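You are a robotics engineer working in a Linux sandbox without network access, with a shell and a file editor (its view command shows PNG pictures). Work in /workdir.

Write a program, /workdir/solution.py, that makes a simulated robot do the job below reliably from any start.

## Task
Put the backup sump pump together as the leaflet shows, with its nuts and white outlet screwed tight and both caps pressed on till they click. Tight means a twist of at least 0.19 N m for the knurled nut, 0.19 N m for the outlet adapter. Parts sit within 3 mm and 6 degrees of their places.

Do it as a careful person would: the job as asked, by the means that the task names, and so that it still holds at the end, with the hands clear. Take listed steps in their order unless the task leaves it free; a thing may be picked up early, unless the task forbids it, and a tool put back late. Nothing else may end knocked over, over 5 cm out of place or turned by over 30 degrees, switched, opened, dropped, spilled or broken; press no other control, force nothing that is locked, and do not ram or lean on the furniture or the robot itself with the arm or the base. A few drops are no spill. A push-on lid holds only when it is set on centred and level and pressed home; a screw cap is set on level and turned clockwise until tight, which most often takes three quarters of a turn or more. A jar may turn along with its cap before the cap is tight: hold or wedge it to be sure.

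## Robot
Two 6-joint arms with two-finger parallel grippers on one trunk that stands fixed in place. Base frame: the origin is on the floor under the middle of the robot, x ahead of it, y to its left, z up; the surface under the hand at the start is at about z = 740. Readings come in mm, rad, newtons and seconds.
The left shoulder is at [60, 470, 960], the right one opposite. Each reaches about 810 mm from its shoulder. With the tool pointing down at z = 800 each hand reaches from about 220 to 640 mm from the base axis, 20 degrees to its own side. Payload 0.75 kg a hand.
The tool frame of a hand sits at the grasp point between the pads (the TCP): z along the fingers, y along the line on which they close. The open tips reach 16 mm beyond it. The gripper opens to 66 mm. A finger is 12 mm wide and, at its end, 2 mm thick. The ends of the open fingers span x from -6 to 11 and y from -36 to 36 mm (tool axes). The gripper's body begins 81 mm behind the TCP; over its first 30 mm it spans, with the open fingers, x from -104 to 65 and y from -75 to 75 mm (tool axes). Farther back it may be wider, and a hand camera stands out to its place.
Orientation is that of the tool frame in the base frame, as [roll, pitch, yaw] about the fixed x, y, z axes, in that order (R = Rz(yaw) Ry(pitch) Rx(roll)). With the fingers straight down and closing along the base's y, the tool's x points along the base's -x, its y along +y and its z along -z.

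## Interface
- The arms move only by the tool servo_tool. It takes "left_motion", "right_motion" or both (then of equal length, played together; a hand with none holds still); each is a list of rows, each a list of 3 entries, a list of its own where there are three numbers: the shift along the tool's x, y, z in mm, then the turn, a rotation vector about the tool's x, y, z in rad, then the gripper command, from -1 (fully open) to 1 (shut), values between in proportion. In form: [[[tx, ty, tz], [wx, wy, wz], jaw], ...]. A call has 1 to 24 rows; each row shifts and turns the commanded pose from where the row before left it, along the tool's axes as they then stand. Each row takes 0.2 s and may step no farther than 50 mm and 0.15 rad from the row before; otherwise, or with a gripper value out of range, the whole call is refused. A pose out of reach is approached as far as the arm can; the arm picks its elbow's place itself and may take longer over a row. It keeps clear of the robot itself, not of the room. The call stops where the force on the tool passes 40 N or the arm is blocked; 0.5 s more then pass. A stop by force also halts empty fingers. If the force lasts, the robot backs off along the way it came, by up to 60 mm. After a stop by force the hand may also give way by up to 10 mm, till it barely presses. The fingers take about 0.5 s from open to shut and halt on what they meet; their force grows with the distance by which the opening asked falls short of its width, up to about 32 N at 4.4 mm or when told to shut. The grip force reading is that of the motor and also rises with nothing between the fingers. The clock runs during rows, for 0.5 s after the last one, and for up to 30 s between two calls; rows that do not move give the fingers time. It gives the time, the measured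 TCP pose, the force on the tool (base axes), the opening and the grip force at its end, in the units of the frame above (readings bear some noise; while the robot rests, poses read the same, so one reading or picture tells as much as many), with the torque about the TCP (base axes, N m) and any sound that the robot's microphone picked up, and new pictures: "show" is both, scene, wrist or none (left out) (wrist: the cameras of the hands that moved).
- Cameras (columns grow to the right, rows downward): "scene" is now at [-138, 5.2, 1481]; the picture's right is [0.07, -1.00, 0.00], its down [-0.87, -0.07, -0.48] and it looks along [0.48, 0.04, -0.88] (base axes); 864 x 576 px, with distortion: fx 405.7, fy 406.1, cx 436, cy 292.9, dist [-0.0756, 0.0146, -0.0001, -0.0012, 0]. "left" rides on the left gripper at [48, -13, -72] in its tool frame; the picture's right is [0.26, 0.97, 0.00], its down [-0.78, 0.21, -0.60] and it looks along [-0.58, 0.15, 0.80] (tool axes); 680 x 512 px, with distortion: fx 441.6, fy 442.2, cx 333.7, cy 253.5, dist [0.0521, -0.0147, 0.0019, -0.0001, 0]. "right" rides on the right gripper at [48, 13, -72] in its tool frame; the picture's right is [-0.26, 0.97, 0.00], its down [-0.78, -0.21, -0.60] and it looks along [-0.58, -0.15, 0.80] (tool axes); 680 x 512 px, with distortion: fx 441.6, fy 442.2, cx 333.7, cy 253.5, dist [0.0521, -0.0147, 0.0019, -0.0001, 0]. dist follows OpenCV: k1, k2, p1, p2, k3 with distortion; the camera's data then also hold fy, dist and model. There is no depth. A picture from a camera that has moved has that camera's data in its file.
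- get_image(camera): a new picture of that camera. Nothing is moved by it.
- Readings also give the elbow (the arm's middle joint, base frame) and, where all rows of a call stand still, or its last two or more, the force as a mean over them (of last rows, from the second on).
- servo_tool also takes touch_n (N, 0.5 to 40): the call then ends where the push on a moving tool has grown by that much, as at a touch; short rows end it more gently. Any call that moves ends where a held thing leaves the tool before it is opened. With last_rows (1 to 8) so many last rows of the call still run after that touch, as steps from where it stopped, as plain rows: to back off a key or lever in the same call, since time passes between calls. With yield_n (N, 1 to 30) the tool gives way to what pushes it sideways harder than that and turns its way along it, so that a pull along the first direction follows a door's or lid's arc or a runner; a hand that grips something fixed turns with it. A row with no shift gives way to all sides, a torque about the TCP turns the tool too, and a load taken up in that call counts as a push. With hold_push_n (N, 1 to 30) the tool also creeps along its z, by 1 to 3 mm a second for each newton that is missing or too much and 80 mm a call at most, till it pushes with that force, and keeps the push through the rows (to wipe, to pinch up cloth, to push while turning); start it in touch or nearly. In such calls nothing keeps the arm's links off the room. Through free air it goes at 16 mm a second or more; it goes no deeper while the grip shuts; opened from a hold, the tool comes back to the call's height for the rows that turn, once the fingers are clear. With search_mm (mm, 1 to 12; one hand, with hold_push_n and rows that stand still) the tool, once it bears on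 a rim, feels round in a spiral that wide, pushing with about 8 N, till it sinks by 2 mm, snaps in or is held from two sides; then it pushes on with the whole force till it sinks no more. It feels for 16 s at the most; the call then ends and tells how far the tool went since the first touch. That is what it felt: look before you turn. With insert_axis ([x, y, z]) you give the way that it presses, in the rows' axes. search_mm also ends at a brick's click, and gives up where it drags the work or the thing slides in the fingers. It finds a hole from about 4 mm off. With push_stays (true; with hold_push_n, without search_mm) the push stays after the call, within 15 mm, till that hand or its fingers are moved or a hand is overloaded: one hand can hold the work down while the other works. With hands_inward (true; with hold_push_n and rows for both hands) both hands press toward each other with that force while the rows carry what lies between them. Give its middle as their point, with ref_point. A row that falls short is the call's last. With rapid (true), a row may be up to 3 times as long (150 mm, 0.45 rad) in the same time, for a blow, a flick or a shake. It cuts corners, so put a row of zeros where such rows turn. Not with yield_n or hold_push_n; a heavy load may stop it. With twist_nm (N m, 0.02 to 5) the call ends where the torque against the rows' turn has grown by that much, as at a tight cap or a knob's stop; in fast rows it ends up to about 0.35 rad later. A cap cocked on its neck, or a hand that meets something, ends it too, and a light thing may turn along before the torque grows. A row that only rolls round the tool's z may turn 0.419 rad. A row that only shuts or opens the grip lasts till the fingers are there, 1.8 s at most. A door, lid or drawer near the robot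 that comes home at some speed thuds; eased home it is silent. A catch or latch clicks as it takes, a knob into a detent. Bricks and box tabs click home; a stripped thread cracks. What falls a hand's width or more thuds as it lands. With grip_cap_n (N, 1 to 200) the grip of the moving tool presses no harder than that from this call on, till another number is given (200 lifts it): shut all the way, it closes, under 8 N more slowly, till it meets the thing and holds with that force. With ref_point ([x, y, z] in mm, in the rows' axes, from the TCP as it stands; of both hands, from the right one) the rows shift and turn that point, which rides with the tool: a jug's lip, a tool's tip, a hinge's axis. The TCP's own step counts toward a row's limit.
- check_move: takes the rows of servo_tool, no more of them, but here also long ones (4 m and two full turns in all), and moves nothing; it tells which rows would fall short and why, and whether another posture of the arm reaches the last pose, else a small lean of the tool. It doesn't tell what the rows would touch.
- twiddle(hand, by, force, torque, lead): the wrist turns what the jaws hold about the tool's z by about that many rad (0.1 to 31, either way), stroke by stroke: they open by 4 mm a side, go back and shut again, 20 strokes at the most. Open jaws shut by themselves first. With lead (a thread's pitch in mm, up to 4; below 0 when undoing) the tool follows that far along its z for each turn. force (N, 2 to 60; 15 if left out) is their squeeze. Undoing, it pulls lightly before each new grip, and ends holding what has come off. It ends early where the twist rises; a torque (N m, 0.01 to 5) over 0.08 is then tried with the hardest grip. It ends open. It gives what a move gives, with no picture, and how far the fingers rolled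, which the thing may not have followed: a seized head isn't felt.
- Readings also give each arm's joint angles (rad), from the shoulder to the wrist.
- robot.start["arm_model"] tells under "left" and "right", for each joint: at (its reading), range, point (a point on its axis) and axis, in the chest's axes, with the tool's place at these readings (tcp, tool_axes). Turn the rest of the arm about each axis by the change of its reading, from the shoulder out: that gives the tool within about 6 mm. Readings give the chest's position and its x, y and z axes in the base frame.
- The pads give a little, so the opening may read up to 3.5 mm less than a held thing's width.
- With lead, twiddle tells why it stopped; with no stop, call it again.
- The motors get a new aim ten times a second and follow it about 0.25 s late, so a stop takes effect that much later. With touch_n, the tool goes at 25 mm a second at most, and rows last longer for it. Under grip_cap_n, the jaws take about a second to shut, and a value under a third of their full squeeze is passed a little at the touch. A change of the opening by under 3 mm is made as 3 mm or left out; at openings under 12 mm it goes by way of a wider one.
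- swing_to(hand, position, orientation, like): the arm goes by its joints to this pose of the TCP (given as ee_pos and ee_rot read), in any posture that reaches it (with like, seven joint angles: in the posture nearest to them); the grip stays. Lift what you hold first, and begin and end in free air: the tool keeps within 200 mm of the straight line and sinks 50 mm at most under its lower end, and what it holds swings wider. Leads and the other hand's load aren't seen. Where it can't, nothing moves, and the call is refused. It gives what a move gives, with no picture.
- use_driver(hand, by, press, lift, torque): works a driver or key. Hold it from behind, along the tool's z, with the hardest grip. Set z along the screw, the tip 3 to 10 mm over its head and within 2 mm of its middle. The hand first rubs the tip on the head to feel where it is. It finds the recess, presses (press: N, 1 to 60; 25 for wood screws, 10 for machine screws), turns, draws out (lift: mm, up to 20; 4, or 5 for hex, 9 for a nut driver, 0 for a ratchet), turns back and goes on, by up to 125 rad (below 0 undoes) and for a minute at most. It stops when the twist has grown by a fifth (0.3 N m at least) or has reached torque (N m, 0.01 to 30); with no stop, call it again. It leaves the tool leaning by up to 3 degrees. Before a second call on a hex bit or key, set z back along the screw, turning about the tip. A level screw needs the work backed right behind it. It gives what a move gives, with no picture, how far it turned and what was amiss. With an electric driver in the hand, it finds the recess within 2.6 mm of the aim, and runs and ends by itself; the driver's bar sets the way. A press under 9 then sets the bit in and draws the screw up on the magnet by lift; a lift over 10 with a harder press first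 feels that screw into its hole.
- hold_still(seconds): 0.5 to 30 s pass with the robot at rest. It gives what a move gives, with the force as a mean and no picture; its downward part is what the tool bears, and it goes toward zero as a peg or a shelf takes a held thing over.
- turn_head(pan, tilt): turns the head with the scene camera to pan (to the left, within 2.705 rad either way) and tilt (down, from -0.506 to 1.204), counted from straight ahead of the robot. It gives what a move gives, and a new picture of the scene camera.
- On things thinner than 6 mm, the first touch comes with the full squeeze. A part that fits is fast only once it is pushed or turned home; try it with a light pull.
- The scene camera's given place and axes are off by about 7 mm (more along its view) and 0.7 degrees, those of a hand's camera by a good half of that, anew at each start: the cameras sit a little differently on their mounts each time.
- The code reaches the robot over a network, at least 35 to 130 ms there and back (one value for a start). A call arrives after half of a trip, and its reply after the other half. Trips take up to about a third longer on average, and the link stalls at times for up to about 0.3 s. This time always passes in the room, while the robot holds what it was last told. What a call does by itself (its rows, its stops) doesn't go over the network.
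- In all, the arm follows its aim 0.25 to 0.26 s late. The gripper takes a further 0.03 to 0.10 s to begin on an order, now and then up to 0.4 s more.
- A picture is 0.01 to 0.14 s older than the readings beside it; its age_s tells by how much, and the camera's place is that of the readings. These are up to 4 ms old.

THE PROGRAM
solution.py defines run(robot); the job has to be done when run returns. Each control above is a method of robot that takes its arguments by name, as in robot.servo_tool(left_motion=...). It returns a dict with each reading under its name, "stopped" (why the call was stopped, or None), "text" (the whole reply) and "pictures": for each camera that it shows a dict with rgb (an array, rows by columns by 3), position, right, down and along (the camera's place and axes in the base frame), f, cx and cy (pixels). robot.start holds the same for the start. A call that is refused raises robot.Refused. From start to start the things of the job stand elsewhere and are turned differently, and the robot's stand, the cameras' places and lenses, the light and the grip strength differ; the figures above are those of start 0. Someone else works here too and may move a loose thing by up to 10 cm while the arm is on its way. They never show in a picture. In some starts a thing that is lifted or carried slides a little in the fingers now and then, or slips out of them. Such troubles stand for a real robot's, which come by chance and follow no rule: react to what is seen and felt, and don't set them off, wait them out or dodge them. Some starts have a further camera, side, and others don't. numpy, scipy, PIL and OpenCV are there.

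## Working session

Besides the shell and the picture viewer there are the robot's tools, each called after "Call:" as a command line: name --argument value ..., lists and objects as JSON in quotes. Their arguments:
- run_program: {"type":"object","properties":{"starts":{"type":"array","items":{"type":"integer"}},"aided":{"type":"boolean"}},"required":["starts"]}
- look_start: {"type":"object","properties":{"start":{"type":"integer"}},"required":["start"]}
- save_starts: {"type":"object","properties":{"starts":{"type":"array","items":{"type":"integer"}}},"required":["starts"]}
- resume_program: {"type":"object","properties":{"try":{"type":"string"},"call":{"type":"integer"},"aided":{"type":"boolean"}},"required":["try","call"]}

Start 0 reads:
clock: 0.0
left_ee_pos: [344.2, 73.7, 990.5]
left_ee_rot: [3.129, -0.01, 3.136]
left_ft_force: [-0.5, 0.6, -0.3]
left_moment: [0.0, 0.02, 0.0]
left_gripper_width: 65.9
left_finger_force: 0.1
left_joint angles: [0.948, 0.478, 0.0, 1.121, 0.002, 1.559, 0.942]
left_elbow: [172.0, 315.0, 1198.8]
right_ee_pos: [340.1, -241.3, 1037.4]
right_ee_rot: [-3.135, -0.012, -3.14]
right_ft_force: [0.3, 0.0, -0.9]
right_moment: [0.02, -0.01, 0.01]
right_gripper_width: 65.9
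right_finger_force: 0.1
right_joint angles: [0.684, 0.019, 0.0, 1.625, 0.003, 1.513, 0.681]
right_elbow: [109.9, -429.2, 1258.9]
chest position: [0.2, 0.1, 959.9]
chest axes: [[1.0, -0.0002, 0.0], [0.0002, 1.0, 0.0], [0.0, 0.0, 1.0]]
head pan, tilt: [0.075, 1.068]
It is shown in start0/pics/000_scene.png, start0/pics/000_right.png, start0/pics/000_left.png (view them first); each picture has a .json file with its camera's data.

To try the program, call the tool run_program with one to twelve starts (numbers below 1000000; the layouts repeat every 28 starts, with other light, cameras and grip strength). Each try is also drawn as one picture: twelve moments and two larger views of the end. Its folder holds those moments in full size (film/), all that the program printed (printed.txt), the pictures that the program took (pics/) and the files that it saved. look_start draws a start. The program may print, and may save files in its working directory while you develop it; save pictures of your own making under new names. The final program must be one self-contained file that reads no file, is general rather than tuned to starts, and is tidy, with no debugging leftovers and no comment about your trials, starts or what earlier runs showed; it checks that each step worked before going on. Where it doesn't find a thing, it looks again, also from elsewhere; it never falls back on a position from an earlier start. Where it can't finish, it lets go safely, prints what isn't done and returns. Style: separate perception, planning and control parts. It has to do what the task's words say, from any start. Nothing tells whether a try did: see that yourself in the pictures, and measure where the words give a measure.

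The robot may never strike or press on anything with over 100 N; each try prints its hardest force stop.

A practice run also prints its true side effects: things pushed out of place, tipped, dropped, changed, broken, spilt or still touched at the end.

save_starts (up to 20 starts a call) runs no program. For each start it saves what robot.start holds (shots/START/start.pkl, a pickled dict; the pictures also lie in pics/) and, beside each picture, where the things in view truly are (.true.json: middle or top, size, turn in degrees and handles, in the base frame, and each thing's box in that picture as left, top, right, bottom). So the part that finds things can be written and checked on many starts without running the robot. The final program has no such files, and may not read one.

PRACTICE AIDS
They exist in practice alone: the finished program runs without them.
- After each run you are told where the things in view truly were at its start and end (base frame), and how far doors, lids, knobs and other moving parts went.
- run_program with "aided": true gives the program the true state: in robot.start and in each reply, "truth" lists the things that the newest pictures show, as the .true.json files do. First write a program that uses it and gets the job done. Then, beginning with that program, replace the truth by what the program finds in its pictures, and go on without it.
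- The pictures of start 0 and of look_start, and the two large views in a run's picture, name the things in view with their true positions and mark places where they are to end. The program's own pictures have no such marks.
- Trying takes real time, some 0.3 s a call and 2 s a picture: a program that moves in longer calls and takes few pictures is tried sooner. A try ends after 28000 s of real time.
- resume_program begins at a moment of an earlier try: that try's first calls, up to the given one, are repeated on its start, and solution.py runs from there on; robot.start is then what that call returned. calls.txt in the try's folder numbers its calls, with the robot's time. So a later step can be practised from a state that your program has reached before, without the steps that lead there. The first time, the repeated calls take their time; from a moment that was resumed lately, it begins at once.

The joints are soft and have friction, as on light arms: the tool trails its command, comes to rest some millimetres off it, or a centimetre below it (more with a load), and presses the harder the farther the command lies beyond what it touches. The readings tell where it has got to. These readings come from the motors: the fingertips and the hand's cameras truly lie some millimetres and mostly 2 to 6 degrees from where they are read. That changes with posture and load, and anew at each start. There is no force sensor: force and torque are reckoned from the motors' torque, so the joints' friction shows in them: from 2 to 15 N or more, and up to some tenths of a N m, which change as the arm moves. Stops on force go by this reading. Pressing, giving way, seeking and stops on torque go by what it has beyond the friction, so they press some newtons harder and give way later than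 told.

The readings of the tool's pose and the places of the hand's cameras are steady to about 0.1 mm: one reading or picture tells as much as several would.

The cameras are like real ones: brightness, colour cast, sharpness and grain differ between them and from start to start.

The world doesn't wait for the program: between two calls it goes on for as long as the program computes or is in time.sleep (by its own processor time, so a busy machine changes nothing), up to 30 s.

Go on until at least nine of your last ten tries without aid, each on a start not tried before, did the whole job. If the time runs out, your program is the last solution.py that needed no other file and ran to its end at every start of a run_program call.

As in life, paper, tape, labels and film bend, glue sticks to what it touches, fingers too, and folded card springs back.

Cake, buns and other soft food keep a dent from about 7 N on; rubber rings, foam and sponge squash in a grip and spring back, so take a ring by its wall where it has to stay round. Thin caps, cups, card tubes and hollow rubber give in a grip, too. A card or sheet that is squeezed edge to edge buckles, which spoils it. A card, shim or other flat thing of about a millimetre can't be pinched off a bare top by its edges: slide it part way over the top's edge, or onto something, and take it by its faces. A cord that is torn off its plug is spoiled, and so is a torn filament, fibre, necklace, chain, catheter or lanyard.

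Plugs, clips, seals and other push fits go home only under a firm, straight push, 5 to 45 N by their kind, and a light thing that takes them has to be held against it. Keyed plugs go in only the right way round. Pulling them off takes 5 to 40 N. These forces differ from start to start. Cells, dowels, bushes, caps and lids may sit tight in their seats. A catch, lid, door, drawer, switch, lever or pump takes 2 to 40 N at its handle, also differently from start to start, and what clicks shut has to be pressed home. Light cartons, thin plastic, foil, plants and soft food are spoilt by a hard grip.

```bash
cd /workdir; ls -laR . | head -50; cat start0/pics/*.json; nproc; free -g; python3 -c "import cv2, numpy, scipy; print(cv2.__version__, numpy.__version__, scipy.__version__)"; python3 --version
```

```text
.:
total 16
drwxr-xr-x  4 agent agent 4096 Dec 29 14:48 .
drwxr-xr-x 22 root  root  4096 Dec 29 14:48 ..
drwxr-xr-x  2 agent agent 4096 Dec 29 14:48 pics
drwxr-xr-x  3 agent agent 4096 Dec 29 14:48 start0

./pics:
total 8
drwxr-xr-x 2 agent agent 4096 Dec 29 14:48 .
drwxr-xr-x 4 agent agent 4096 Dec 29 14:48 ..

./start0:
total 12
drwxr-xr-x 3 agent agent 4096 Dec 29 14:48 .
drwxr-xr-x 4 agent agent 4096 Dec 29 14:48 ..
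drwxr-xr-x 2 agent agent 4096 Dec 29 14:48 pics

./start0/pics:
total 1556
drwxr-xr-x 2 agent agent   4096 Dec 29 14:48 .
drwxr-xr-x 3 agent agent   4096 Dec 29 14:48 ..
-rw-r--r-- 1 agent agent    272 Jan  1  1970 000_left.json
-rw-r--r-- 1 agent agent 437145 Jan  1  1970 000_left.png
-rw-r--r-- 1 agent agent    278 Jan  1  1970 000_right.json
-rw-r--r-- 1 agent agent 412448 Jan  1  1970 000_right.png
-rw-r--r-- 1 agent agent    275 Jan  1  1970 000_scene.json
-rw-r--r-- 1 agent agent 718347 Jan  1  1970 000_scene.png
{"position": [298.0, 60.2, 1063.6], "right": [-0.2525, 0.9675, 0.0135], "down": [0.7831, 0.1961, 0.59], "along": [0.5682, 0.1595, -0.8072], "f": 441.6, "cx": 333.7, "cy": 253.5, "fy": 442.2, "dist": [0.0521, -0.0147, 0.0019, -0.0001, 0], "model": "radial", "age_s": 0.014}{"position": [294.0, -227.8, 1110.0], "right": [0.2526, 0.9675, -0.0107], "down": [0.7839, -0.1982, 0.5884], "along": [0.5671, -0.1571, -0.8085], "f": 441.6, "cx": 333.7, "cy": 253.5, "fy": 442.2, "dist": [0.0521, -0.0147, 0.0019, -0.0001, 0], "model": "radial", "age_s": 0.017}{"position": [-138.0, 5.2, 1481.0], "right": [0.0745, -0.9972, 0.0], "down": [-0.8738, -0.0653, -0.4819], "along": [0.4805, 0.0359, -0.8762], "f": 405.7, "cx": 436.0, "cy": 292.9, "fy": 406.1, "dist": [-0.0756, 0.0146, -0.0001, -0.0012, 0], "model": "radial", "age_s": 0.022}2
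               total        used        free      shared  buff/cache   available
Mem:               3           0           3           0           0           3
Swap:              0           0           0
4.12.0 2.3.5 1.16.1
Python 3.13.15
```

View /workdir/start0/pics/000_scene.png

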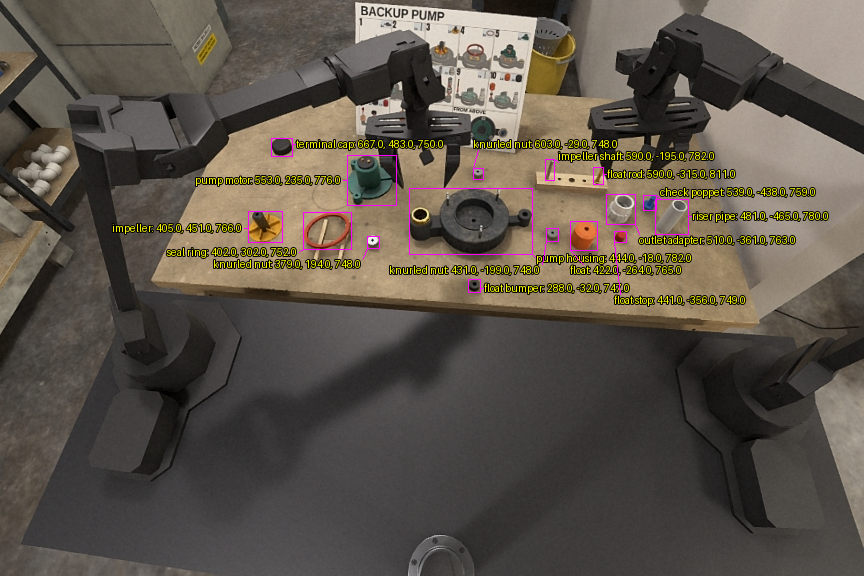

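View /workdir/start0/pics/000_right.png

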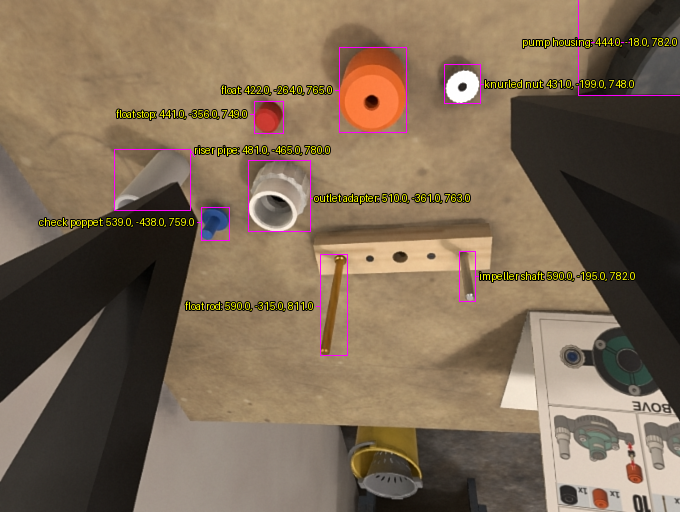

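View /workdir/start0/pics/000_left.png

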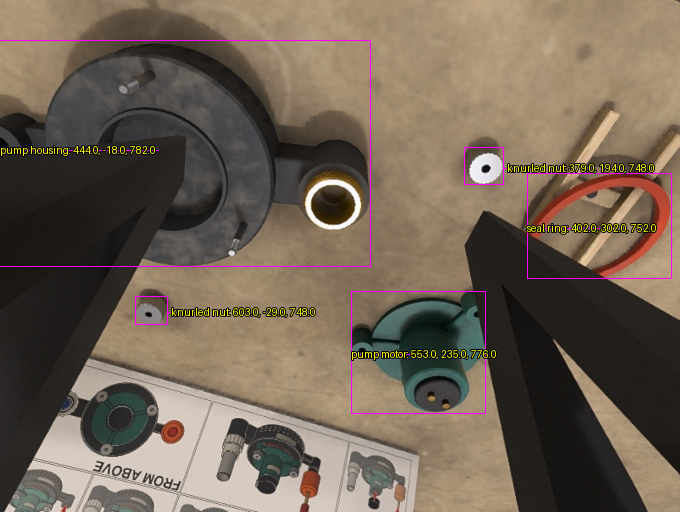

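Call:
save_starts --starts '[0,1,2,3,4,5,6,7,8,9,10,11,12,13,14,15,16,17,18,19]'

```text
shots/0: start.pkl, pics/000_scene.true.json, pics/000_right.true.json, pics/000_left.true.json
shots/1: start.pkl, pics/000_scene.true.json, pics/000_right.true.json, pics/000_left.true.json, pics/000_side.true.json
shots/2: start.pkl, pics/000_scene.true.json, pics/000_right.true.json, pics/000_left.true.json
shots/3: start.pkl, pics/000_scene.true.json, pics/000_right.true.json, pics/000_left.true.json, pics/000_side.true.json
shots/4: start.pkl, pics/000_scene.true.json, pics/000_right.true.json, pics/000_left.true.json, pics/000_side.true.json
shots/5: start.pkl, pics/000_scene.true.json, pics/000_right.true.json, pics/000_left.true.json
shots/6: start.pkl, pics/000_scene.true.json, pics/000_right.true.json, pics/000_left.true.json, pics/000_side.true.json
shots/7: start.pkl, pics/000_scene.true.json, pics/000_right.true.json, pics/000_left.true.json, pics/000_side.true.json
shots/8: start.pkl, pics/000_scene.true.json, pics/000_right.true.json, pics/000_left.true.json, pics/000_side.true.json
shots/9: start.pkl, pics/000_scene.true.json, pics/000_right.true.json, pics/000_left.true.json, pics/000_side.true.json
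shots/10: start.pkl, pics/000_scene.true.json, pics/000_right.true.json, pics/000_left.true.json, pics/000_side.true.json
shots/11: start.pkl, pics/000_scene.true.json, pics/000_right.true.json, pics/000_left.true.json, pics/000_side.true.json
shots/12: start.pkl, pics/000_scene.true.json, pics/000_right.true.json, pics/000_left.true.json
shots/13: start.pkl, pics/000_scene.true.json, pics/000_right.true.json, pics/000_left.true.json, pics/000_side.true.json
shots/14: start.pkl, pics/000_scene.true.json, pics/000_right.true.json, pics/000_left.true.json, pics/000_side.true.json
shots/15: start.pkl, pics/000_scene.true.json, pics/000_right.true.json, pics/000_left.true.json
shots/16: start.pkl, pics/000_scene.true.json, pics/000_right.true.json, pics/000_left.true.json, pics/000_side.true.json
shots/17: start.pkl, pics/000_scene.true.json, pics/000_right.true.json, pics/000_left.true.json, pics/000_side.true.json
shots/18: start.pkl, pics/000_scene.true.json, pics/000_right.true.json, pics/000_left.true.json
shots/19: start.pkl, pics/000_scene.true.json, pics/000_right.true.json, pics/000_left.true.json, pics/000_side.true.json
```

Call:
save_starts --starts '[20,21,22,23,24,25,26,27]'

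```text
shots/20: start.pkl, pics/000_scene.true.json, pics/000_right.true.json, pics/000_left.true.json, pics/000_side.true.json
shots/21: start.pkl, pics/000_scene.true.json, pics/000_right.true.json, pics/000_left.true.json, pics/000_side.true.json
shots/22: start.pkl, pics/000_scene.true.json, pics/000_right.true.json, pics/000_left.true.json
shots/23: start.pkl, pics/000_scene.true.json, pics/000_right.true.json, pics/000_left.true.json
shots/24: start.pkl, pics/000_scene.true.json, pics/000_right.true.json, pics/000_left.true.json, pics/000_side.true.json
shots/25: start.pkl, pics/000_scene.true.json, pics/000_right.true.json, pics/000_left.true.json
shots/26: start.pkl, pics/000_scene.true.json, pics/000_right.true.json, pics/000_left.true.json, pics/000_side.true.json
shots/27: start.pkl, pics/000_scene.true.json, pics/000_right.true.json, pics/000_left.true.json
```

```bash
cd /workdir; ls -la shots/1 shots/1/pics; cat shots/0/pics/000_scene.true.json; echo; python3 -c "
import pickle, numpy as np
d=pickle.load(open('shots/1/start.pkl','rb'))
for k,v in d.items():
    if k=='pictures':
        for c,p in v.items():
            print(c,{kk:(vv if kk!='rgb' else vv.shape) for kk,vv in p.items()})
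    else: print(k,':',v)
"; pip list 2>/dev/null
```

```text
shots/1:
total 4808
drwxr-xr-x  3 agent agent    4096 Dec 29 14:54 .
drwxr-xr-x 30 agent agent    4096 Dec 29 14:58 ..
drwxr-xr-x  2 agent agent    4096 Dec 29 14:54 pics
-rw-r--r--  1 agent agent 4908750 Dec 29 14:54 start.pkl

shots/1/pics:
total 2188
drwxr-xr-x 2 agent agent   4096 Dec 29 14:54 .
drwxr-xr-x 3 agent agent   4096 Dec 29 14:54 ..
-rw-r--r-- 1 agent agent    275 Jan  1  1970 000_left.json
-rw-r--r-- 1 agent agent 416068 Jan  1  1970 000_left.png
-rw-r--r-- 1 agent agent   2508 Jan  1  1970 000_left.true.json
-rw-r--r-- 1 agent agent    278 Jan  1  1970 000_right.json
-rw-r--r-- 1 agent agent 455162 Jan  1  1970 000_right.png
-rw-r--r-- 1 agent agent   2515 Jan  1  1970 000_right.true.json
-rw-r--r-- 1 agent agent    279 Jan  1  1970 000_scene.json
-rw-r--r-- 1 agent agent 659996 Jan  1  1970 000_scene.png
-rw-r--r-- 1 agent agent   2719 Jan  1  1970 000_scene.true.json
-rw-r--r-- 1 agent agent    275 Jan  1  1970 000_side.json
-rw-r--r-- 1 agent agent 658469 Jan  1  1970 000_side.png
-rw-r--r-- 1 agent agent   2719 Jan  1  1970 000_side.true.json
{"time_s": 0.0, "things": [{"name": "pump housing", "centre": [444.0, -18.0, 782.0], "size": [274.0, 152.0, 84.0], "yaw": 102.0, "tilt": 0, "foot_top_z": [740.0, 824.0], "box": [409, 188, 532, 254]}, {"name": "impeller shaft", "centre": [590.0, -195.0, 782.0], "size": [8.0, 8.0, 76.0], "yaw": -90.0, "tilt": 0, "foot_top_z": [744.0, 820.0], "box": [545, 159, 554, 180]}, {"name": "impeller", "centre": [405.0, 451.0, 766.0], "size": [76.0, 76.0, 52.0], "yaw": 157.0, "tilt": 0, "foot_top_z": [740.0, 792.0], "box": [248, 211, 282, 242]}, {"name": "seal ring", "centre": [402.0, 302.0, 752.0], "size": [106.0, 106.0, 6.0], "yaw": -90.0, "tilt": 10, "foot_top_z":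 [736.0, 769.0], "box": [303, 212, 351, 249]}, {"name": "pump motor", "centre": [553.0, 235.0, 776.0], "size": [133.0, 130.0, 73.0], "yaw": 73.0, "tilt": 0, "foot_top_z": [740.0, 813.0], "box": [347, 155, 396, 205]}, {"name": "check poppet", "centre": [539.0, -438.0, 759.0], "size": [27.0, 27.0, 38.0], "yaw": -144.0, "tilt": 0, "foot_top_z": [740.0, 778.0], "box": [643, 195, 656, 210]}, {"name": "riser pipe", "centre": [481.0, -465.0, 780.0], "size": [33.0, 33.0, 80.0], "yaw": 126.0, "tilt": 0, "foot_top_z": [740.0, 820.0], "box": [655, 199, 688, 234]}, {"name": "float rod", "centre": [590.0, -315.0, 811.0], "size": [12.0, 12.0, 135.0], "yaw": -90.0, "tilt": 0, "foot_top_z": [744.0, 879.0], "box": [593, 167, 603, 184]}, {"name": "float bumper", "centre": [288.0, -32.0, 747.0], "size": [22.0, 22.0, 14.0], "yaw": -90.0, "tilt": 0, "foot_top_z": [740.0, 754.0], "box": [468, 279, 480, 292]}, {"name": "float", "centre": [422.0, -264.0, 765.0], "size": [48.0, 48.0, 50.0], "yaw": 106.0, "tilt": 0, "foot_top_z": [740.0, 790.0], "box": [570, 221, 597, 250]}, {"name": "knurled nut", "centre": [431.0, -199.0, 748.0], "size": [25.0, 25.0, 17.0], "yaw": -77.0, "tilt": 0, "foot_top_z": [740.0, 757.0], "box": [546, 228, 558, 241]}, {"name": "knurled nut", "centre": [603.0, -29.0, 748.0], "size": [25.0, 25.0, 17.0], "yaw": -138.0, "tilt": 0, "foot_top_z": [740.0, 757.0], "box": [473, 168, 483, 179]}, {"name": "knurled nut", "centre": [379.0, 194.0, 748.0], "size": [25.0, 25.0, 17.0], "yaw": 156.0, "tilt": 0, "foot_top_z": [740.0, 757.0], "box": [367, 236, 379, 248]}, {"name": "terminal cap", "centre": [667.0, 483.0, 750.0], "size": [50.0, 50.0, 20.0], "yaw": -83.0, "tilt": 0, "foot_top_z": [740.0, 760.0], "box": [271, 138, 292, 156]}, {"name": "outlet adapter", "centre": [510.0, -361.0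, 763.0], "size": [52.0, 52.0, 47.0], "yaw": 91.0, "tilt": 0, "foot_top_z": [740.0, 787.0], "box": [606, 194, 635, 224]}, {"name": "float stop", "centre": [441.0, -356.0, 749.0], "size": [21.0, 21.0, 19.0], "yaw": 31.0, "tilt": 0, "foot_top_z": [740.0, 759.0], "box": [614, 231, 626, 242]}]}
stopped : None
text : clock: 0.0
left_ee_pos: [314.6, 162.0, 1041.3]
left_ee_rot: [3.131, -0.009, 3.138]
left_ft_force: [-1.1, 0.3, -0.1]
left_moment: [-0.05, 0.01, -0.01]
left_gripper_width: 65.9
left_finger_force: 0.1
left_joint angles: [0.88, 0.145, 0.0, 1.449, 0.0, 1.56, 0.876]
left_elbow: [125.0, 391.0, 1248.1]
right_ee_pos: [323.6, -141.1, 1005.2]
right_ee_rot: [-3.128, -0.009, -3.138]
right_ft_force: [-0.6, -1.0, -0.1]
right_moment: [0.02, -0.04, -0.01]
right_gripper_width: 65.9
right_finger_force: 0.1
right_joint angles: [0.895, 0.23, 0.0, 1.452, 0.0, 1.477, 0.892]
right_elbow: [139.0, -371.0, 1238.1]
chest position: [0.0, 0.2, 960.0]
chest axes: [[1.0, 0.0, 0.0], [0.0, 1.0, 0.0], [0.0, 0.0, 1.0]]
clock : 0.0
left_ee_pos : [314.6, 162.0, 1041.3]
left_ee_rot : [3.131, -0.009, 3.138]
left_ft_force : [-1.1, 0.3, -0.1]
left_moment : [-0.05, 0.01, -0.01]
left_gripper_width : 65.9
left_finger_force : 0.1
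left_joint angles : [0.88, 0.145, 0.0, 1.449, 0.0, 1.56, 0.876]
left_elbow : [125.0, 391.0, 1248.1]
right_ee_pos : [323.6, -141.1, 1005.2]
right_ee_rot : [-3.128, -0.009, -3.138]
right_ft_force : [-0.6, -1.0, -0.1]
right_moment : [0.02, -0.04, -0.01]
right_gripper_width : 65.9
right_finger_force : 0.1
right_joint angles : [0.895, 0.23, 0.0, 1.452, 0.0, 1.477, 0.892]
right_elbow : [139.0, -371.0, 1238.1]
chest position : [0.0, 0.2, 960.0]
chest axes : [[1.0, 0.0, 0.0], [0.0, 1.0, 0.0], [0.0, 0.0, 1.0]]
scene {'position': array([ -365.3, -1427.1,  2092.5]), 'right': array([ 0.9926, -0.1215,  0.    ]), 'down': array([-0.0622, -0.5079, -0.8592]), 'along': array([ 0.1044,  0.8528, -0.5117]), 'f': 645.3, 'cx': 436.0, 'cy': 292.9, 'fy': 645.9, 'dist': array([-0.0756,  0.0146, -0.0001, -0.0012,  0.    ]), 'model': 'radial', 'age_s': 0.033, 'rgb': (576, 864, 3)}
right {'position': array([ 276.2, -128.1, 1078. ]), 'right': array([ 0.2523,  0.9675, -0.0157]), 'down': array([ 0.7815, -0.1942,  0.5928]), 'along': array([ 0.5706, -0.1619, -0.8052]), 'f': 441.6, 'cx': 333.7, 'cy': 253.5, 'fy': 442.2, 'dist': array([ 0.0521, -0.0147,  0.0019, -0.0001,  0.    ]), 'model': 'radial', 'age_s': 0.027, 'rgb': (512, 680, 3)}
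left {'position': array([ 267.6,  147.7, 1114.2]), 'right': array([-0.2528,  0.9675,  0.0116]), 'down': array([0.7811, 0.1969, 0.5925]), 'along': array([ 0.5709,  0.1588, -0.8054]), 'f': 441.6, 'cx': 333.7, 'cy': 253.5, 'fy': 442.2, 'dist': array([ 0.0521, -0.0147,  0.0019, -0.0001,  0.    ]), 'model': 'radial', 'age_s': 0.036, 'rgb': (512, 680, 3)}
side {'position': array([1843.5,  126.7, 2247. ]), 'right': array([0.1739, 0.9848, 0.    ]), 'down': array([ 0.5472, -0.0967, -0.8314]), 'along': array([-0.8187,  0.1446, -0.5557]), 'f': 633.5, 'cx': 358.2, 'cy': 292.7, 'fy': 633.8, 'dist': array([ 0.0947, -0.0163, -0.0016, -0.002 ,  0.    ]), 'model': 'radial', 'age_s': 0.034, 'rgb': (592, 744, 3)}
arm_model : {'left': {'at': [0.88, 0.14573, 0.0, 1.44862, 0.00052, 1.5612, 0.87633], 'range': [[-3.05433, 3.05433], [-1.81514, 1.22173], [0.0, 0.0], [0.03491, 3.10669], [-3.05433, 3.05433], [-1.8326, 2.19911], [-3.05433, 3.05433]], 'point': [[60.0, 470.0, -48.0], [60.0, 470.0, 0.0], [60.0, 470.0, 0.0], [125.3, 391.0, 288.2], [252.7, 236.9, 283.5], [316.4, 159.8, 281.1], [315.4, 160.9, 176.4]], 'axis': [[0.0, 0.0, -1.0], [0.7708, 0.6371, 0.0], [0.0, 0.0, 0.0], [0.7708, 0.6371, 0.0], [-0.637, 0.7705, 0.0235], [0.7707, 0.6371, -0.0006], [0.0093, -0.0103, 0.9999]], 'slides': [False, False, False, False, False, False, False], 'tcp': [314.6, 161.9, 81.4], 'tool_axes': [[-1.0, 0.0029, 0.0085], [0.003, 0.9999, 0.0103], [-0.0085, 0.0103, -0.9999]]}, 'right': {'at': [0.89605, 0.23091, 0.0, 1.45159, -0.00052, 1.47602, 0.89099], 'range': [[-3.05433, 3.05433], [-1.81514, 1.22173], [0.0, 0.0], [0.03491, 3.10669], [-3.05433, 3.05433], [-1.8326, 2.19911], [-3.05433, 3.05433]], 'point': [[60.0, -470.0, -48.1], [60.0, -470.0, 0.0], [60.0, -470.0, 0.0], [139.1, -371.1, 278.4], [263.3, -216.0, 256.1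], [325.4, -138.4, 245.0], [324.3, -139.8, 140.3]], 'axis': [[0.0, 0.0, 1.0], [-0.7808, 0.6248, 0.0], [0.0, 0.0, 0.0], [-0.7808, 0.6248, 0.0], [0.6209, 0.776, -0.1113], [-0.7808, 0.6247, -0.0005], [-0.0101, -0.0134, -0.9999]], 'slides': [False, False, False, False, False, False, False], 'tcp': [323.4, -141.0, 45.3], 'tool_axes': [[-0.9999, -0.0042, 0.0094], [-0.0043, 0.9999, -0.0134], [-0.0093, -0.0134, -0.9999]]}}
```

```bash
cd /workdir; mkdir -p dev view; cat > dev/mont.py <<'E'
import sys, cv2, numpy as np
def montage(ims, cols, w, labels=None):
    out=[]
    h=int(w*0.72)
    for i,im in enumerate(ims):
        s=min(w/im.shape[1],h/im.shape[0])
        r=cv2.resize(im,None,fx=s,fy=s,interpolation=cv2.INTER_AREA if s<1 else cv2.INTER_CUBIC)
        c=np.zeros((h,w,3),np.uint8); c[:r.shape[0],:r.shape[1]]=r[:h,:w]
        if labels: cv2.putText(c,str(labels[i]),(3,14),0,0.5,(0,255,255),1)
        out.append(c)
    while len(out)%cols: out.append(np.zeros((h,w,3),np.uint8))
    return np.vstack([np.hstack(out[i:i+cols]) for i in range(0,len(out),cols)])
E
python3 -c "
import sys; sys.path.insert(0,'dev')
from mont import *
import pickle
for j in range(2):
    ims=[];L=[]
    for s in range(j*14,j*14+14):
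        d=pickle.load(open(f'shots/{s}/start.pkl','rb'))
        p=d['pictures'] if 'pictures' in d else d
        print(s,[(k,p[k]['position'].round().tolist(),p[k]['f'],p[k]['rgb'].shape[:2]) for k in p if k in('scene','side')], d.get('head pan, tilt'), d['chest position'], p['left']['f'],p['left']['rgb'].shape)
        ims.append(p['scene']['rgb'][...,::-1]);L.append(s)
    cv2.imwrite(f'view/m{j}.png',montage(ims,4,480,L))
"
```

```text
0 [('scene', [-138.0, 5.0, 1481.0], 405.7, (576, 864))] [0.075, 1.068] [0.2, 0.1, 959.9] 441.6 (512, 680, 3)
1 [('scene', [-365.0, -1427.0, 2092.0], 645.3, (576, 864)), ('side', [1844.0, 127.0, 2247.0], 633.5, (592, 744))] None [0.0, 0.2, 960.0] 441.6 (512, 680, 3)
2 [('scene', [-128.0, 5.0, 1491.0], 422.7, (576, 864))] [0.058, 0.93] [0.1, 0.2, 960.0] 441.6 (512, 680, 3)
3 [('scene', [-139.0, 29.0, 1486.0], 402.9, (576, 864)), ('side', [1994.0, -147.0, 2141.0], 702.6, (592, 744))] [0.4, 1.002] [0.0, 0.1, 960.1] 441.6 (512, 680, 3)
4 [('scene', [-131.0, 16.0, 1490.0], 481.7, (576, 864)), ('side', [1531.0, -323.0, 2203.0], 562.7, (592, 744))] [0.208, 0.948] [-0.0, -0.2, 960.0] 441.6 (512, 680, 3)
5 [('scene', [-121.0, 18.0, 1505.0], 473.7, (576, 864))] [0.211, 0.77] [0.2, 0.1, 960.1] 441.6 (512, 680, 3)
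6 [('scene', [1651.0, -231.0, 2164.0], 518.9, (576, 864)), ('side', [-771.0, -1348.0, 2164.0], 796.3, (592, 744))] None [0.1, 0.2, 960.1] 441.6 (512, 680, 3)
7 [('scene', [1901.0, 186.0, 2046.0], 626.1, (576, 864)), ('side', [-232.0, -1459.0, 2133.0], 605.7, (592, 744))] None [0.1, -0.0, 959.9] 441.6 (512, 680, 3)
8 [('scene', [1720.0, -50.0, 2184.0], 577.9, (576, 864)), ('side', [-596.0, -1392.0, 2184.0], 527.5, (592, 744))] None [-0.1, 0.1, 960.0] 441.6 (512, 680, 3)
9 [('scene', [2035.0, -146.0, 2127.0], 725.2, (576, 864)), ('side', [-576.0, -1362.0, 2071.0], 526.2, (592, 744))] None [0.0, 0.0, 959.9] 441.6 (512, 680, 3)
10 [('scene', [1741.0, -218.0, 2133.0], 587.2, (576, 864)), ('side', [-702.0, -1777.0, 2197.0], 796.3, (592, 744))] None [0.1, -0.0, 960.1] 441.6 (512, 680, 3)
11 [('scene', [-536.0, -1390.0, 2200.0], 599.8, (576, 864)), ('side', [1758.0, -6.0, 2200.0], 559.3, (592, 744))] None [0.0, -0.0, 960.1] 441.6 (512, 680, 3)
12 [('scene', [-126.0, 11.0, 1495.0], 442.1, (576, 864))] [0.14, 0.88] [0.0, -0.2, 960.0] 441.6 (512, 680, 3)
13 [('scene', [1577.0, -294.0, 2317.0], 495.7, (576, 864)), ('side', [-799.0, -1445.0, 2224.0], 796.3, (592, 744))] None [0.1, -0.1, 960.0] 441.6 (512, 680, 3)
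14 [('scene', [1733.0, 35.0, 2261.0], 545.3, (576, 864)), ('side', [-1492.0, -1539.0, 2346.0], 796.3, (592, 744))] None [-0.2, -0.1, 960.0] 441.6 (512, 680, 3)
15 [('scene', [-120.0, 5.0, 1504.0], 417.2, (576, 864))] [0.061, 0.78] [-0.0, -0.1, 959.9] 441.6 (512, 680, 3)
16 [('scene', [1976.0, 209.0, 2108.0], 648.6, (576, 864)), ('side', [-1215.0, -2210.0, 2238.0], 796.3, (592, 744))] None [-0.1, -0.1, 960.1] 441.6 (512, 680, 3)
17 [('scene', [1886.0, 171.0, 2120.0], 591.7, (576, 864)), ('side', [-1302.0, -1647.0, 2184.0], 796.3, (592, 744))] None [-0.0, 0.0, 960.0] 441.6 (512, 680, 3)
18 [('scene', [-120.0, 13.0, 1504.0], 460.5, (576, 864))] [0.145, 0.771] [-0.1, 0.0, 960.0] 441.6 (512, 680, 3)
19 [('scene', [1622.0, -233.0, 2337.0], 498.3, (576, 864)), ('side', [-752.0, -1381.0, 2338.0], 796.3, (592, 744))] None [0.0, -0.1, 960.0] 441.6 (512, 680, 3)
20 [('scene', [1816.0, 21.0, 2201.0], 560.9, (576, 864)), ('side', [-420.0, -1435.0, 2202.0], 543.2, (592, 744))] None [-0.1, 0.1, 960.2] 441.6 (512, 680, 3)
21 [('scene', [1910.0, -487.0, 2275.0], 588.9, (576, 864)), ('side', [-805.0, -1389.0, 2200.0], 796.3, (592, 744))] None [0.1, -0.0, 960.1] 441.6 (512, 680, 3)
22 [('scene', [-122.0, 5.0, 1501.0], 370.3, (576, 864))] [0.059, 0.813] [-0.0, -0.1, 960.1] 441.6 (512, 680, 3)
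23 [('scene', [-129.0, 14.0, 1492.0], 464.1, (576, 864))] [0.175, 0.92] [0.0, -0.0, 960.0] 441.6 (512, 680, 3)
24 [('scene', [1902.0, -426.0, 2156.0], 628.4, (576, 864)), ('side', [-973.0, -2591.0, 2312.0], 796.3, (592, 744))] None [-0.0, -0.1, 960.0] 441.6 (512, 680, 3)
25 [('scene', [-126.0, 19.0, 1497.0], 441.9, (576, 864))] [0.229, 0.857] [-0.1, 0.0, 960.0] 441.6 (512, 680, 3)
26 [('scene', [1942.0, 242.0, 2164.0], 623.5, (576, 864)), ('side', [-1264.0, -2097.0, 2312.0], 796.3, (592, 744))] None [-0.1, -0.1, 960.0] 441.6 (512, 680, 3)
27 [('scene', [-122.0, 12.0, 1502.0], 449.6, (576, 864))] [0.138, 0.801] [0.0, -0.1, 960.0] 441.6 (512, 680, 3)
```

View /workdir/view/m0.png

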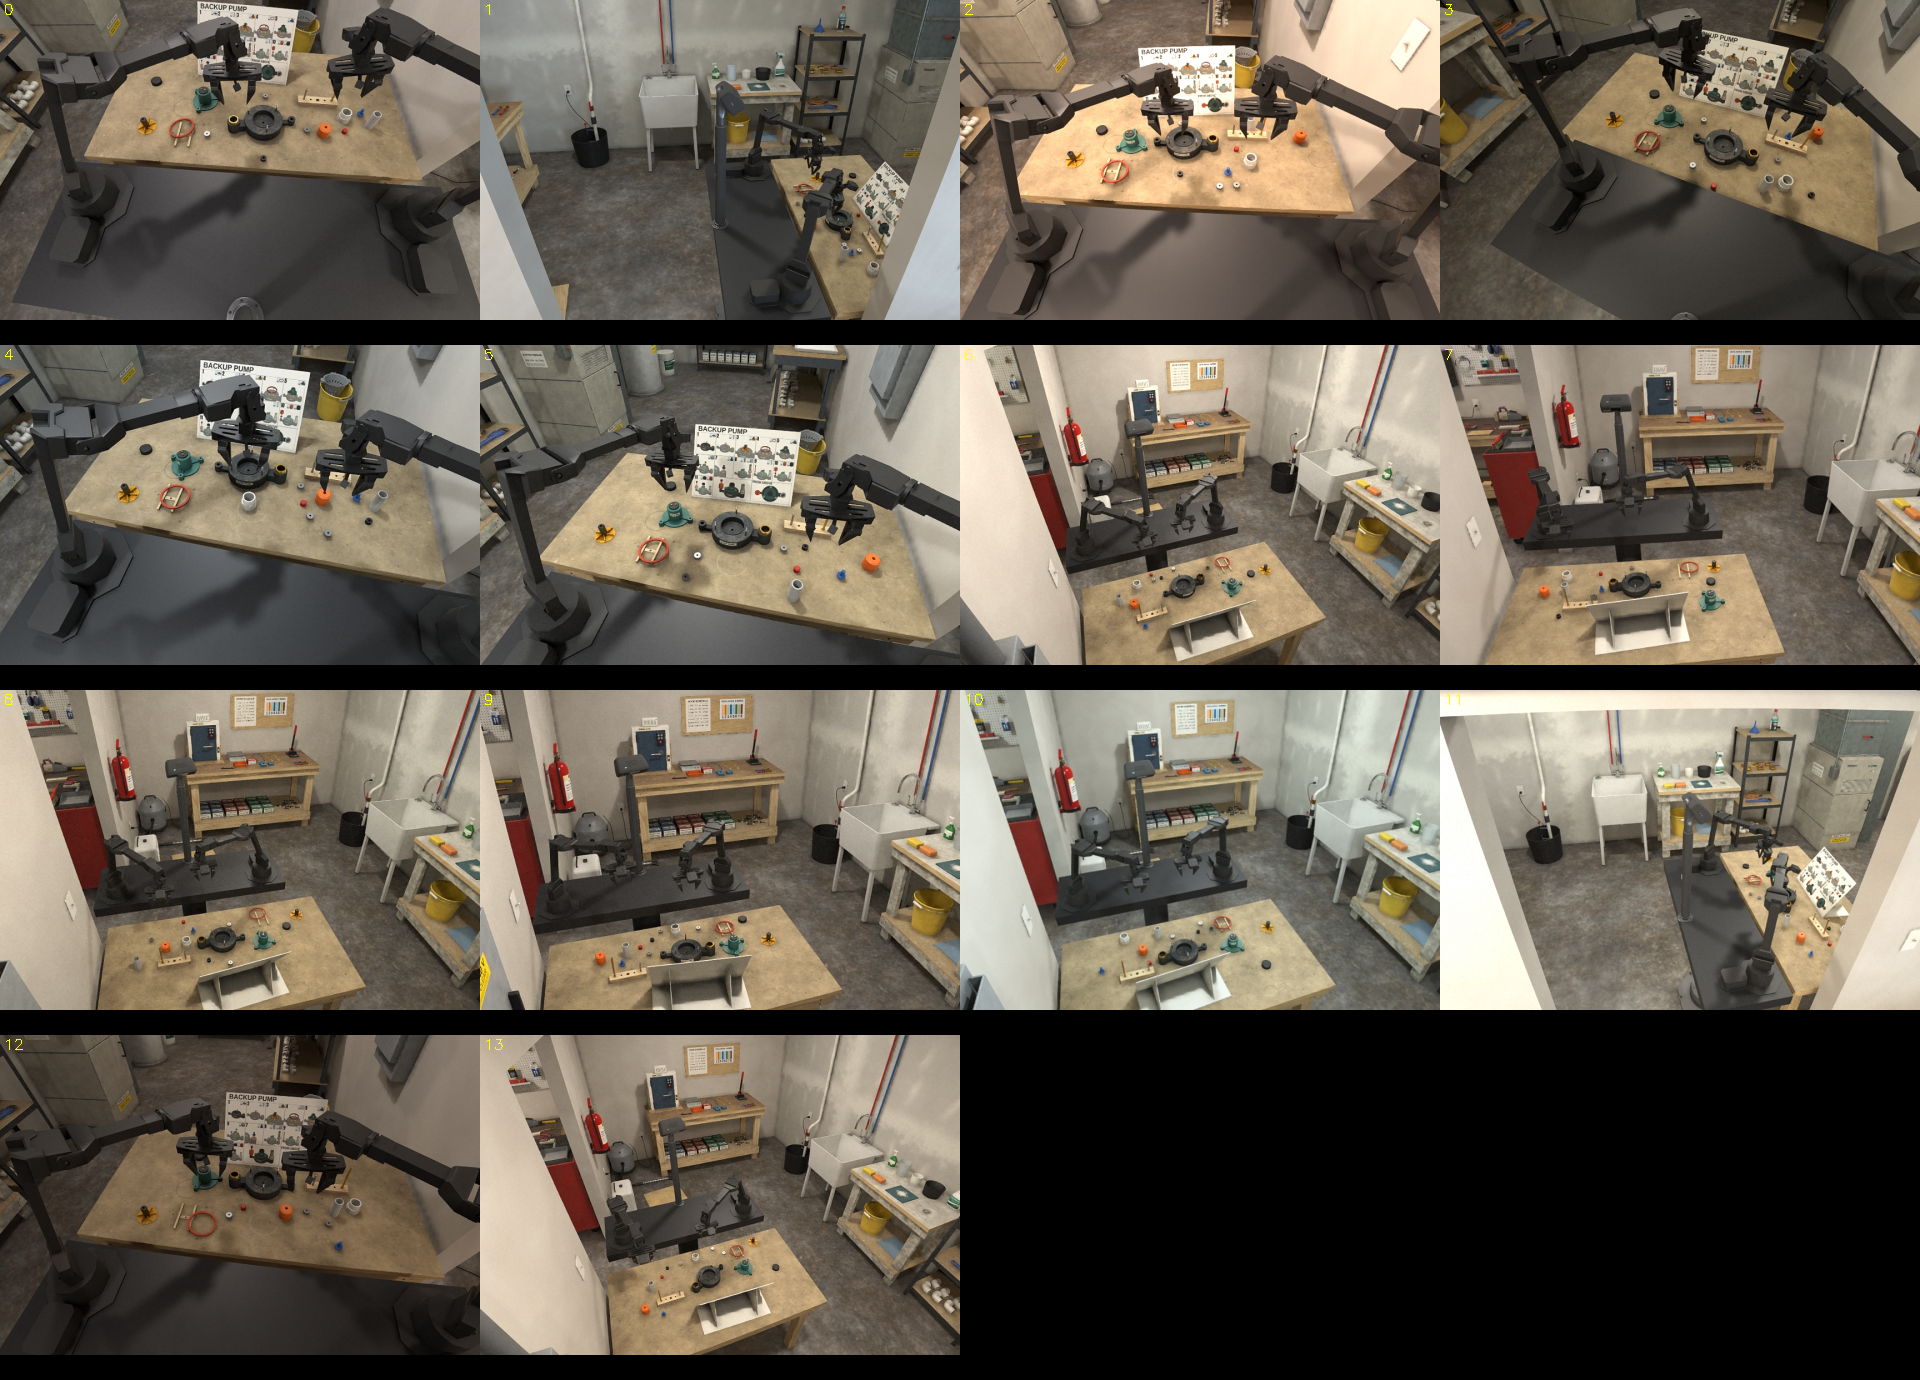

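```bash
cd /workdir; python3 -c "
import json
for s in range(28):
    T=json.load(open(f'shots/{s}/pics/000_scene.true.json'))['things']
    import glob
    seen={}
    for f in glob.glob(f'shots/{s}/pics/*.true.json'):
        for t in json.load(open(f))['things']:
            seen[(t['name'],tuple(t['centre']))]=t
    sh=lambda n:''.join(w[:3] for w in n.split())
    print(s,len(seen),' '.join(f\"{sh(k[0])}({k[1][0]:.0f},{k[1][1]:.0f}\"+(f\",y{t['yaw']:.0f},z{t['foot_top_z'][0]:.0f}\" if k[0]=='pump housing' else '')+')' for k,t in sorted(seen.items())))
" | cut -c1-420 | head -12
```

```text
0 16 chepop(539,-438) flo(422,-264) flobum(288,-32) florod(590,-315) flosto(441,-356) imp(405,451) impsha(590,-195) knunut(379,194) knunut(431,-199) knunut(603,-29) outada(510,-361) pumhou(444,-18,y102,z740) pummot(553,235) rispip(481,-465) searin(402,302) tercap(667,483)
1 16 chepop(450,-204) flo(311,16) flobum(307,120) florod(590,-215) flosto(620,86) imp(503,484) impsha(590,-95) knunut(291,228) knunut(436,-142) knunut(498,-191) outada(508,-324) pumhou(476,34,y-93,z740) pummot(549,280) rispip(391,-226) searin(381,366) tercap(760,491)
2 16 chepop(391,-70) flo(583,-383) flobum(376,114) florod(590,-215) flosto(512,-107) imp(422,559) impsha(590,-95) knunut(325,-39) knunut(333,-101) knunut(649,140) outada(442,-158) pumhou(524,106,y-92,z740) pummot(534,336) rispip(627,-164) searin(369,369) tercap(592,495)
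3 16 chepop(587,-158) flo(643,-269) flobum(344,-283) florod(540,-215) flosto(238,66) imp(380,580) impsha(540,-95) knunut(291,170) knunut(449,-136) knunut(532,209) outada(347,-176) pumhou(414,80,y-94,z740) pummot(487,347) rispip(303,-105) searin(328,386) tercap(603,490)
4 16 chepop(508,-261) flo(475,-139) flobum(419,-300) florod(590,-215) flosto(448,-76) imp(361,546) impsha(590,-95) knunut(340,-163) knunut(395,-102) knunut(521,-60) outada(407,109) pumhou(546,133,y-91,z740) pummot(544,380) rispip(484,-323) searin(379,369) tercap(590,579)
5 16 chepop(408,-268) flo(469,-368) flobum(504,-151) florod(590,-215) flosto(403,-123) imp(406,585) impsha(590,-95) knunut(296,228) knunut(384,214) knunut(479,-75) outada(703,-242) pumhou(516,111,y-92,z740) pummot(561,356) rispip(304,-113) searin(371,369) tercap(723,438)
6 16 chepop(698,-206) flo(543,-239) flobum(384,-40) florod(640,-215) flosto(337,-96) imp(557,623) impsha(640,-95) knunut(340,54) knunut(387,-90) knunut(410,272) outada(406,-198) pumhou(512,75,y96,z740) pummot(600,349) rispip(500,-316) searin(393,383) tercap(555,517)
7 16 chepop(534,-110) flo(535,-406) flobum(694,-305) florod(640,-265) flosto(402,-129) imp(410,509) impsha(640,-145) knunut(371,44) knunut(580,-144) knunut(628,298) outada(425,-308) pumhou(526,66,y-91,z740) pummot(660,439) rispip(548,-291) searin(396,370) tercap(527,471)
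8 16 chepop(392,-34) flo(493,-195) flobum(613,25) florod(590,-215) flosto(305,-85) imp(397,604) impsha(590,-95) knunut(390,180) knunut(408,-274) knunut(659,133) outada(477,-80) pumhou(505,114,y-90,z740) pummot(554,352) rispip(582,-341) searin(335,368) tercap(475,511)
9 16 chepop(505,-174) flo(451,-273) flobum(360,-8) florod(590,-215) flosto(403,-75) imp(534,577) impsha(590,-95) knunut(306,46) knunut(339,246) knunut(466,-39) outada(331,122) pumhou(521,147,y80,z740) pummot(541,383) rispip(448,-147) searin(375,385) tercap(330,504)
10 16 chepop(565,-376) flo(500,-152) flobum(444,176) florod(640,-265) flosto(582,-133) imp(538,575) impsha(640,-145) knunut(389,207) knunut(440,25) knunut(450,255) outada(382,-238) pumhou(579,50,y-85,z740) pummot(585,333) rispip(416,-53) searin(425,335) tercap(781,443)
11 16 chepop(442,-333) flo(437,-218) flobum(658,-172) florod(590,-215) flosto(590,-287) imp(602,623) impsha(590,-95) knunut(298,227) knunut(345,181) knunut(358,32) outada(729,-222) pumhou(508,142,y-108,z740) pummot(557,418) rispip(407,-89) searin(380,367) tercap(385,547)
```

```bash
cd /workdir; cat > solution.py <<'E'
import numpy as np, cv2, time
from scipy.spatial.transform import Rotation as Rot
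def pose(r,h): return np.array(r[h+'_ee_pos']), Rot.from_euler('xyz',r[h+'_ee_rot']).as_matrix()
def rows_to(p,R,p1,R1,jaw,step=40,astep=0.12):
    w=Rot.from_matrix(R.T@R1).as_rotvec()
    n=max(1,int(np.ceil(max(np.linalg.norm(p1-p)/step,np.linalg.norm(w)/astep))))
    rows=[];Rc=R.copy()
    for i in range(n):
        rows.append([(Rc.T@((p1-p)/n)).tolist(),(w/n).tolist(),jaw]); Rc=Rc@Rot.from_rotvec(w/n).as_matrix()
    return rows
def look_R(h,along,down):
    s=-1 if h=='left' else 1
    C=np.array([[-0.26*s,0.97,0],[-0.78,-0.21*s,-0.60],[-0.58,-0.15*s,0.80]]).T
    u,_,v=np.linalg.svd(C);C=u@v
    a=np.array(along,float);a/=np.linalg.norm(a);d=np.array(down,float);d-=a*(d@a);d/=np.linalg.norm(d)
    W=np.array([np.cross(d,a),d,a]).T
    return W@C.T
def run(robot):
    r=robot.start
    print(r.keys()); print([m for m in dir(robot) if not m.startswith('_')])
    print(r['truth'])
    h='left'
    p,R=pose(r,h)
    for cam,al in [([450,110,1040],[1,0,-0.55]),([560,200,1020],[1,0,-0.5]),([560,110,1020],[1,0,-0.5]),([560,20,1020],[1,0,-0.5]),([540,200,950],[1,0,-0.5]),([540,110,950],[1,0,-0.5]),([540,20,950],[1,0,-0.5])]:
        R1=look_R(h,al,[0,0,1]); p1=np.array(cam)-R1@np.array([48,-13,-72])
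        rows=rows_to(p,R,p1,R1,-1)
        print(robot.check_move(left_motion=rows)['text'])
        r=robot.servo_tool(left_motion=rows,show='wrist')
        print(p1,r['text'])
        p,R=p1,R1
        print('err',pose(r,h)[0]-p1,np.degrees(Rot.from_matrix(pose(r,h)[1]@R1.T).as_rotvec()))
E
```

```text
(no output)
```

Call:
run_program --starts '[2]' --aided true

```text
start 2: the program ran to its end; ended at 9 s after 14 calls; force stops 0; side effects: none; picture: runs/003_start2/film.png
truly, at the start (base frame, mm): pump housing middle [524.0, 106.0, 782.0], turned -92.0 degrees; impeller shaft middle [590.0, -95.0, 782.0], turned -90.0 degrees; impeller middle [422.0, 559.0, 766.0], turned -111.0 degrees; seal ring middle [369.0, 369.0, 755.0], turned -87.0 degrees; pump motor middle [534.0, 336.0, 776.0], turned -85.0 degrees; check poppet middle [391.0, -70.0, 759.0], turned -119.0 degrees; riser pipe middle [627.0, -164.0, 780.0], turned -40.0 degrees; float rod middle [590.0, -215.0, 811.0], turned -90.0 degrees; float bumper middle [376.0, 114.0, 747.0], turned -131.0 degrees; float middle [583.0, -383.0, 765.0], turned -144.0 degrees; knurled nut middle [649.0, 140.0, 748.0], turned 129.0 degrees; knurled nut middle [325.0, -39.0, 748.0], turned -113.0 degrees; knurled nut middle [333.0, -101.0, 748.0], turned -151.0 degrees; terminal cap middle [592.0, 495.0, 750.0], turned 33.0 degrees; outlet adapter middle [442.0, -158.0, 763.0], turned 6.0 degrees; float stop middle [512.0, -107.0, 749.0], turned -131.0 degrees
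truly, at the end (base frame, mm): pump housing middle [524.0, 106.0, 782.0], turned -92.0 degrees; impeller shaft middle [590.0, -95.0, 782.0], turned -90.0 degrees; impeller middle [422.0, 559.0, 766.0], turned -111.0 degrees; seal ring middle [369.0, 369.0, 755.0], turned -87.0 degrees; pump motor middle [534.0, 336.0, 776.0], turned -85.0 degrees; check poppet middle [391.0, -70.0, 759.0], turned -119.0 degrees; riser pipe middle [627.0, -164.0, 780.0], turned -40.0 degrees; float rod middle [590.0, -215.0, 811.0], turned -90.0 degrees; float bumper middle [376.0, 114.0, 747.0], turned -131.0 degrees; float middle [583.0, -383.0, 765.0], turned -144.0 degrees; knurled nut middle [649.0, 140.0, 748.0], turned 129.0 degrees; knurled nut middle [325.0, -39.0, 748.0], turned -113.0 degrees; knurled nut middle [333.0, -101.0, 748.0], turned -151.0 degrees; terminal cap middle [592.0, 495.0, 750.0], turned 33.0 degrees; outlet adapter middle [442.0, -158.0, 763.0], turned 6.0 degrees; float stop middle [512.0, -107.0, 749.0], turned -131.0 degrees
1.401, -0.155, 0.773, 0.091]
left_elbow: [260.1, 417.2, 1184.9]
right_ee_pos: [326.4, -133.5, 1035.4]
right_ee_rot: [-3.129, -0.01, -3.136]
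right_ft_force: [2.2, 3.5, 2.5]
right_moment: [-0.1, 0.12, 0.01]
right_gripper_width: 66.0
right_finger_force: 0.1
right_joint angles: [0.901, 0.251, 0.0, 1.323, 0.002, 1.585, 0.895]
right_elbow: [142.1, -366.1, 1235.9]
left joints allow a turn about the tool's z of: [3.142, -2.967]
chest position: [0.1, 0.2, 960.0]
chest axes: [[1.0, 0.0, 0.0], [0.0, 1.0, 0.0], [0.0, 0.0, 1.0]]
head pan, tilt: [0.058, 0.93]
err [ -1.89149472 145.83875529 -13.84841074] [-0.36344467  1.4682795   0.18883608]
every row is in reach
[616.79149472 110.36124471 908.04841074] clock: 7.9
left_ee_pos: [612.0, 253.2, 907.2]
left_ee_rot: [3.027, 0.447, 2.85]
left_ft_force: [-9.4, 4.6, -0.5]
left_moment: [-0.13, -0.1, -0.02]
left_gripper_width: 66.0
left_finger_force: 0.1
left_joint angles: [0.433, 0.618, 0.0, 1.237, -0.23, 0.873, 0.278]
left_elbow: [262.0, 377.0, 1169.9]
right_ee_pos: [326.3, -133.6, 1035.4]
right_ee_rot: [-3.129, -0.01, -3.136]
right_ft_force: [2.1, 3.6, 1.7]
right_moment: [-0.1, 0.12, 0.0]
right_gripper_width: 66.0
right_finger_force: 0.0
right_joint angles: [0.901, 0.25, 0.0, 1.323, 0.002, 1.585, 0.895]
right_elbow: [142.1, -366.1, 1235.9]
left joints allow a turn about the tool's z of: [3.316, -2.793]
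chest position: [0.1, 0.2, 960.0]
chest axes: [[1.0, 0.0, 0.0], [0.0, 1.0, 0.0], [0.0, 0.0, 1.0]]
head pan, tilt: [0.058, 0.93]
err [ -4.79149472 142.83875529  -0.84841074] [-0.79570992  0.3461315  -0.49898505]
every row is in reach
[616.79149472  20.36124471 908.04841074] clock: 9.1
left_ee_pos: [610.1, 164.2, 906.7]
left_ee_rot: [3.021, 0.445, 2.848]
left_ft_force: [-11.7, 7.1, -0.1]
left_moment: [-0.18, -0.02, -0.06]
left_gripper_width: 66.0
left_finger_force: 0.1
left_joint angles: [0.583, 0.794, 0.0, 0.916, -0.276, 1.052, 0.407]
left_elbow: [274.0, 329.0, 1128.0]
right_ee_pos: [326.1, -133.6, 1035.5]
right_ee_rot: [-3.129, -0.01, -3.136]
right_ft_force: [2.2, 3.5, 1.1]
right_moment: [-0.07, 0.11, -0.01]
right_gripper_width: 66.0
right_finger_force: 0.1
right_joint angles: [0.901, 0.25, 0.0, 1.323, 0.002, 1.585, 0.895]
right_elbow: [142.1, -366.1, 1235.9]
left joints allow a turn about the tool's z of: [3.316, -2.618]
chest position: [0.1, 0.2, 960.0]
chest axes: [[1.0, 0.0, 0.0], [0.0, 1.0, 0.0], [0.0, 0.0, 1.0]]
head pan, tilt: [0.058, 0.93]
err [ -6.69149472 143.83875529  -1.34841074] [-0.46588564  0.36759418 -0.46414422]
```

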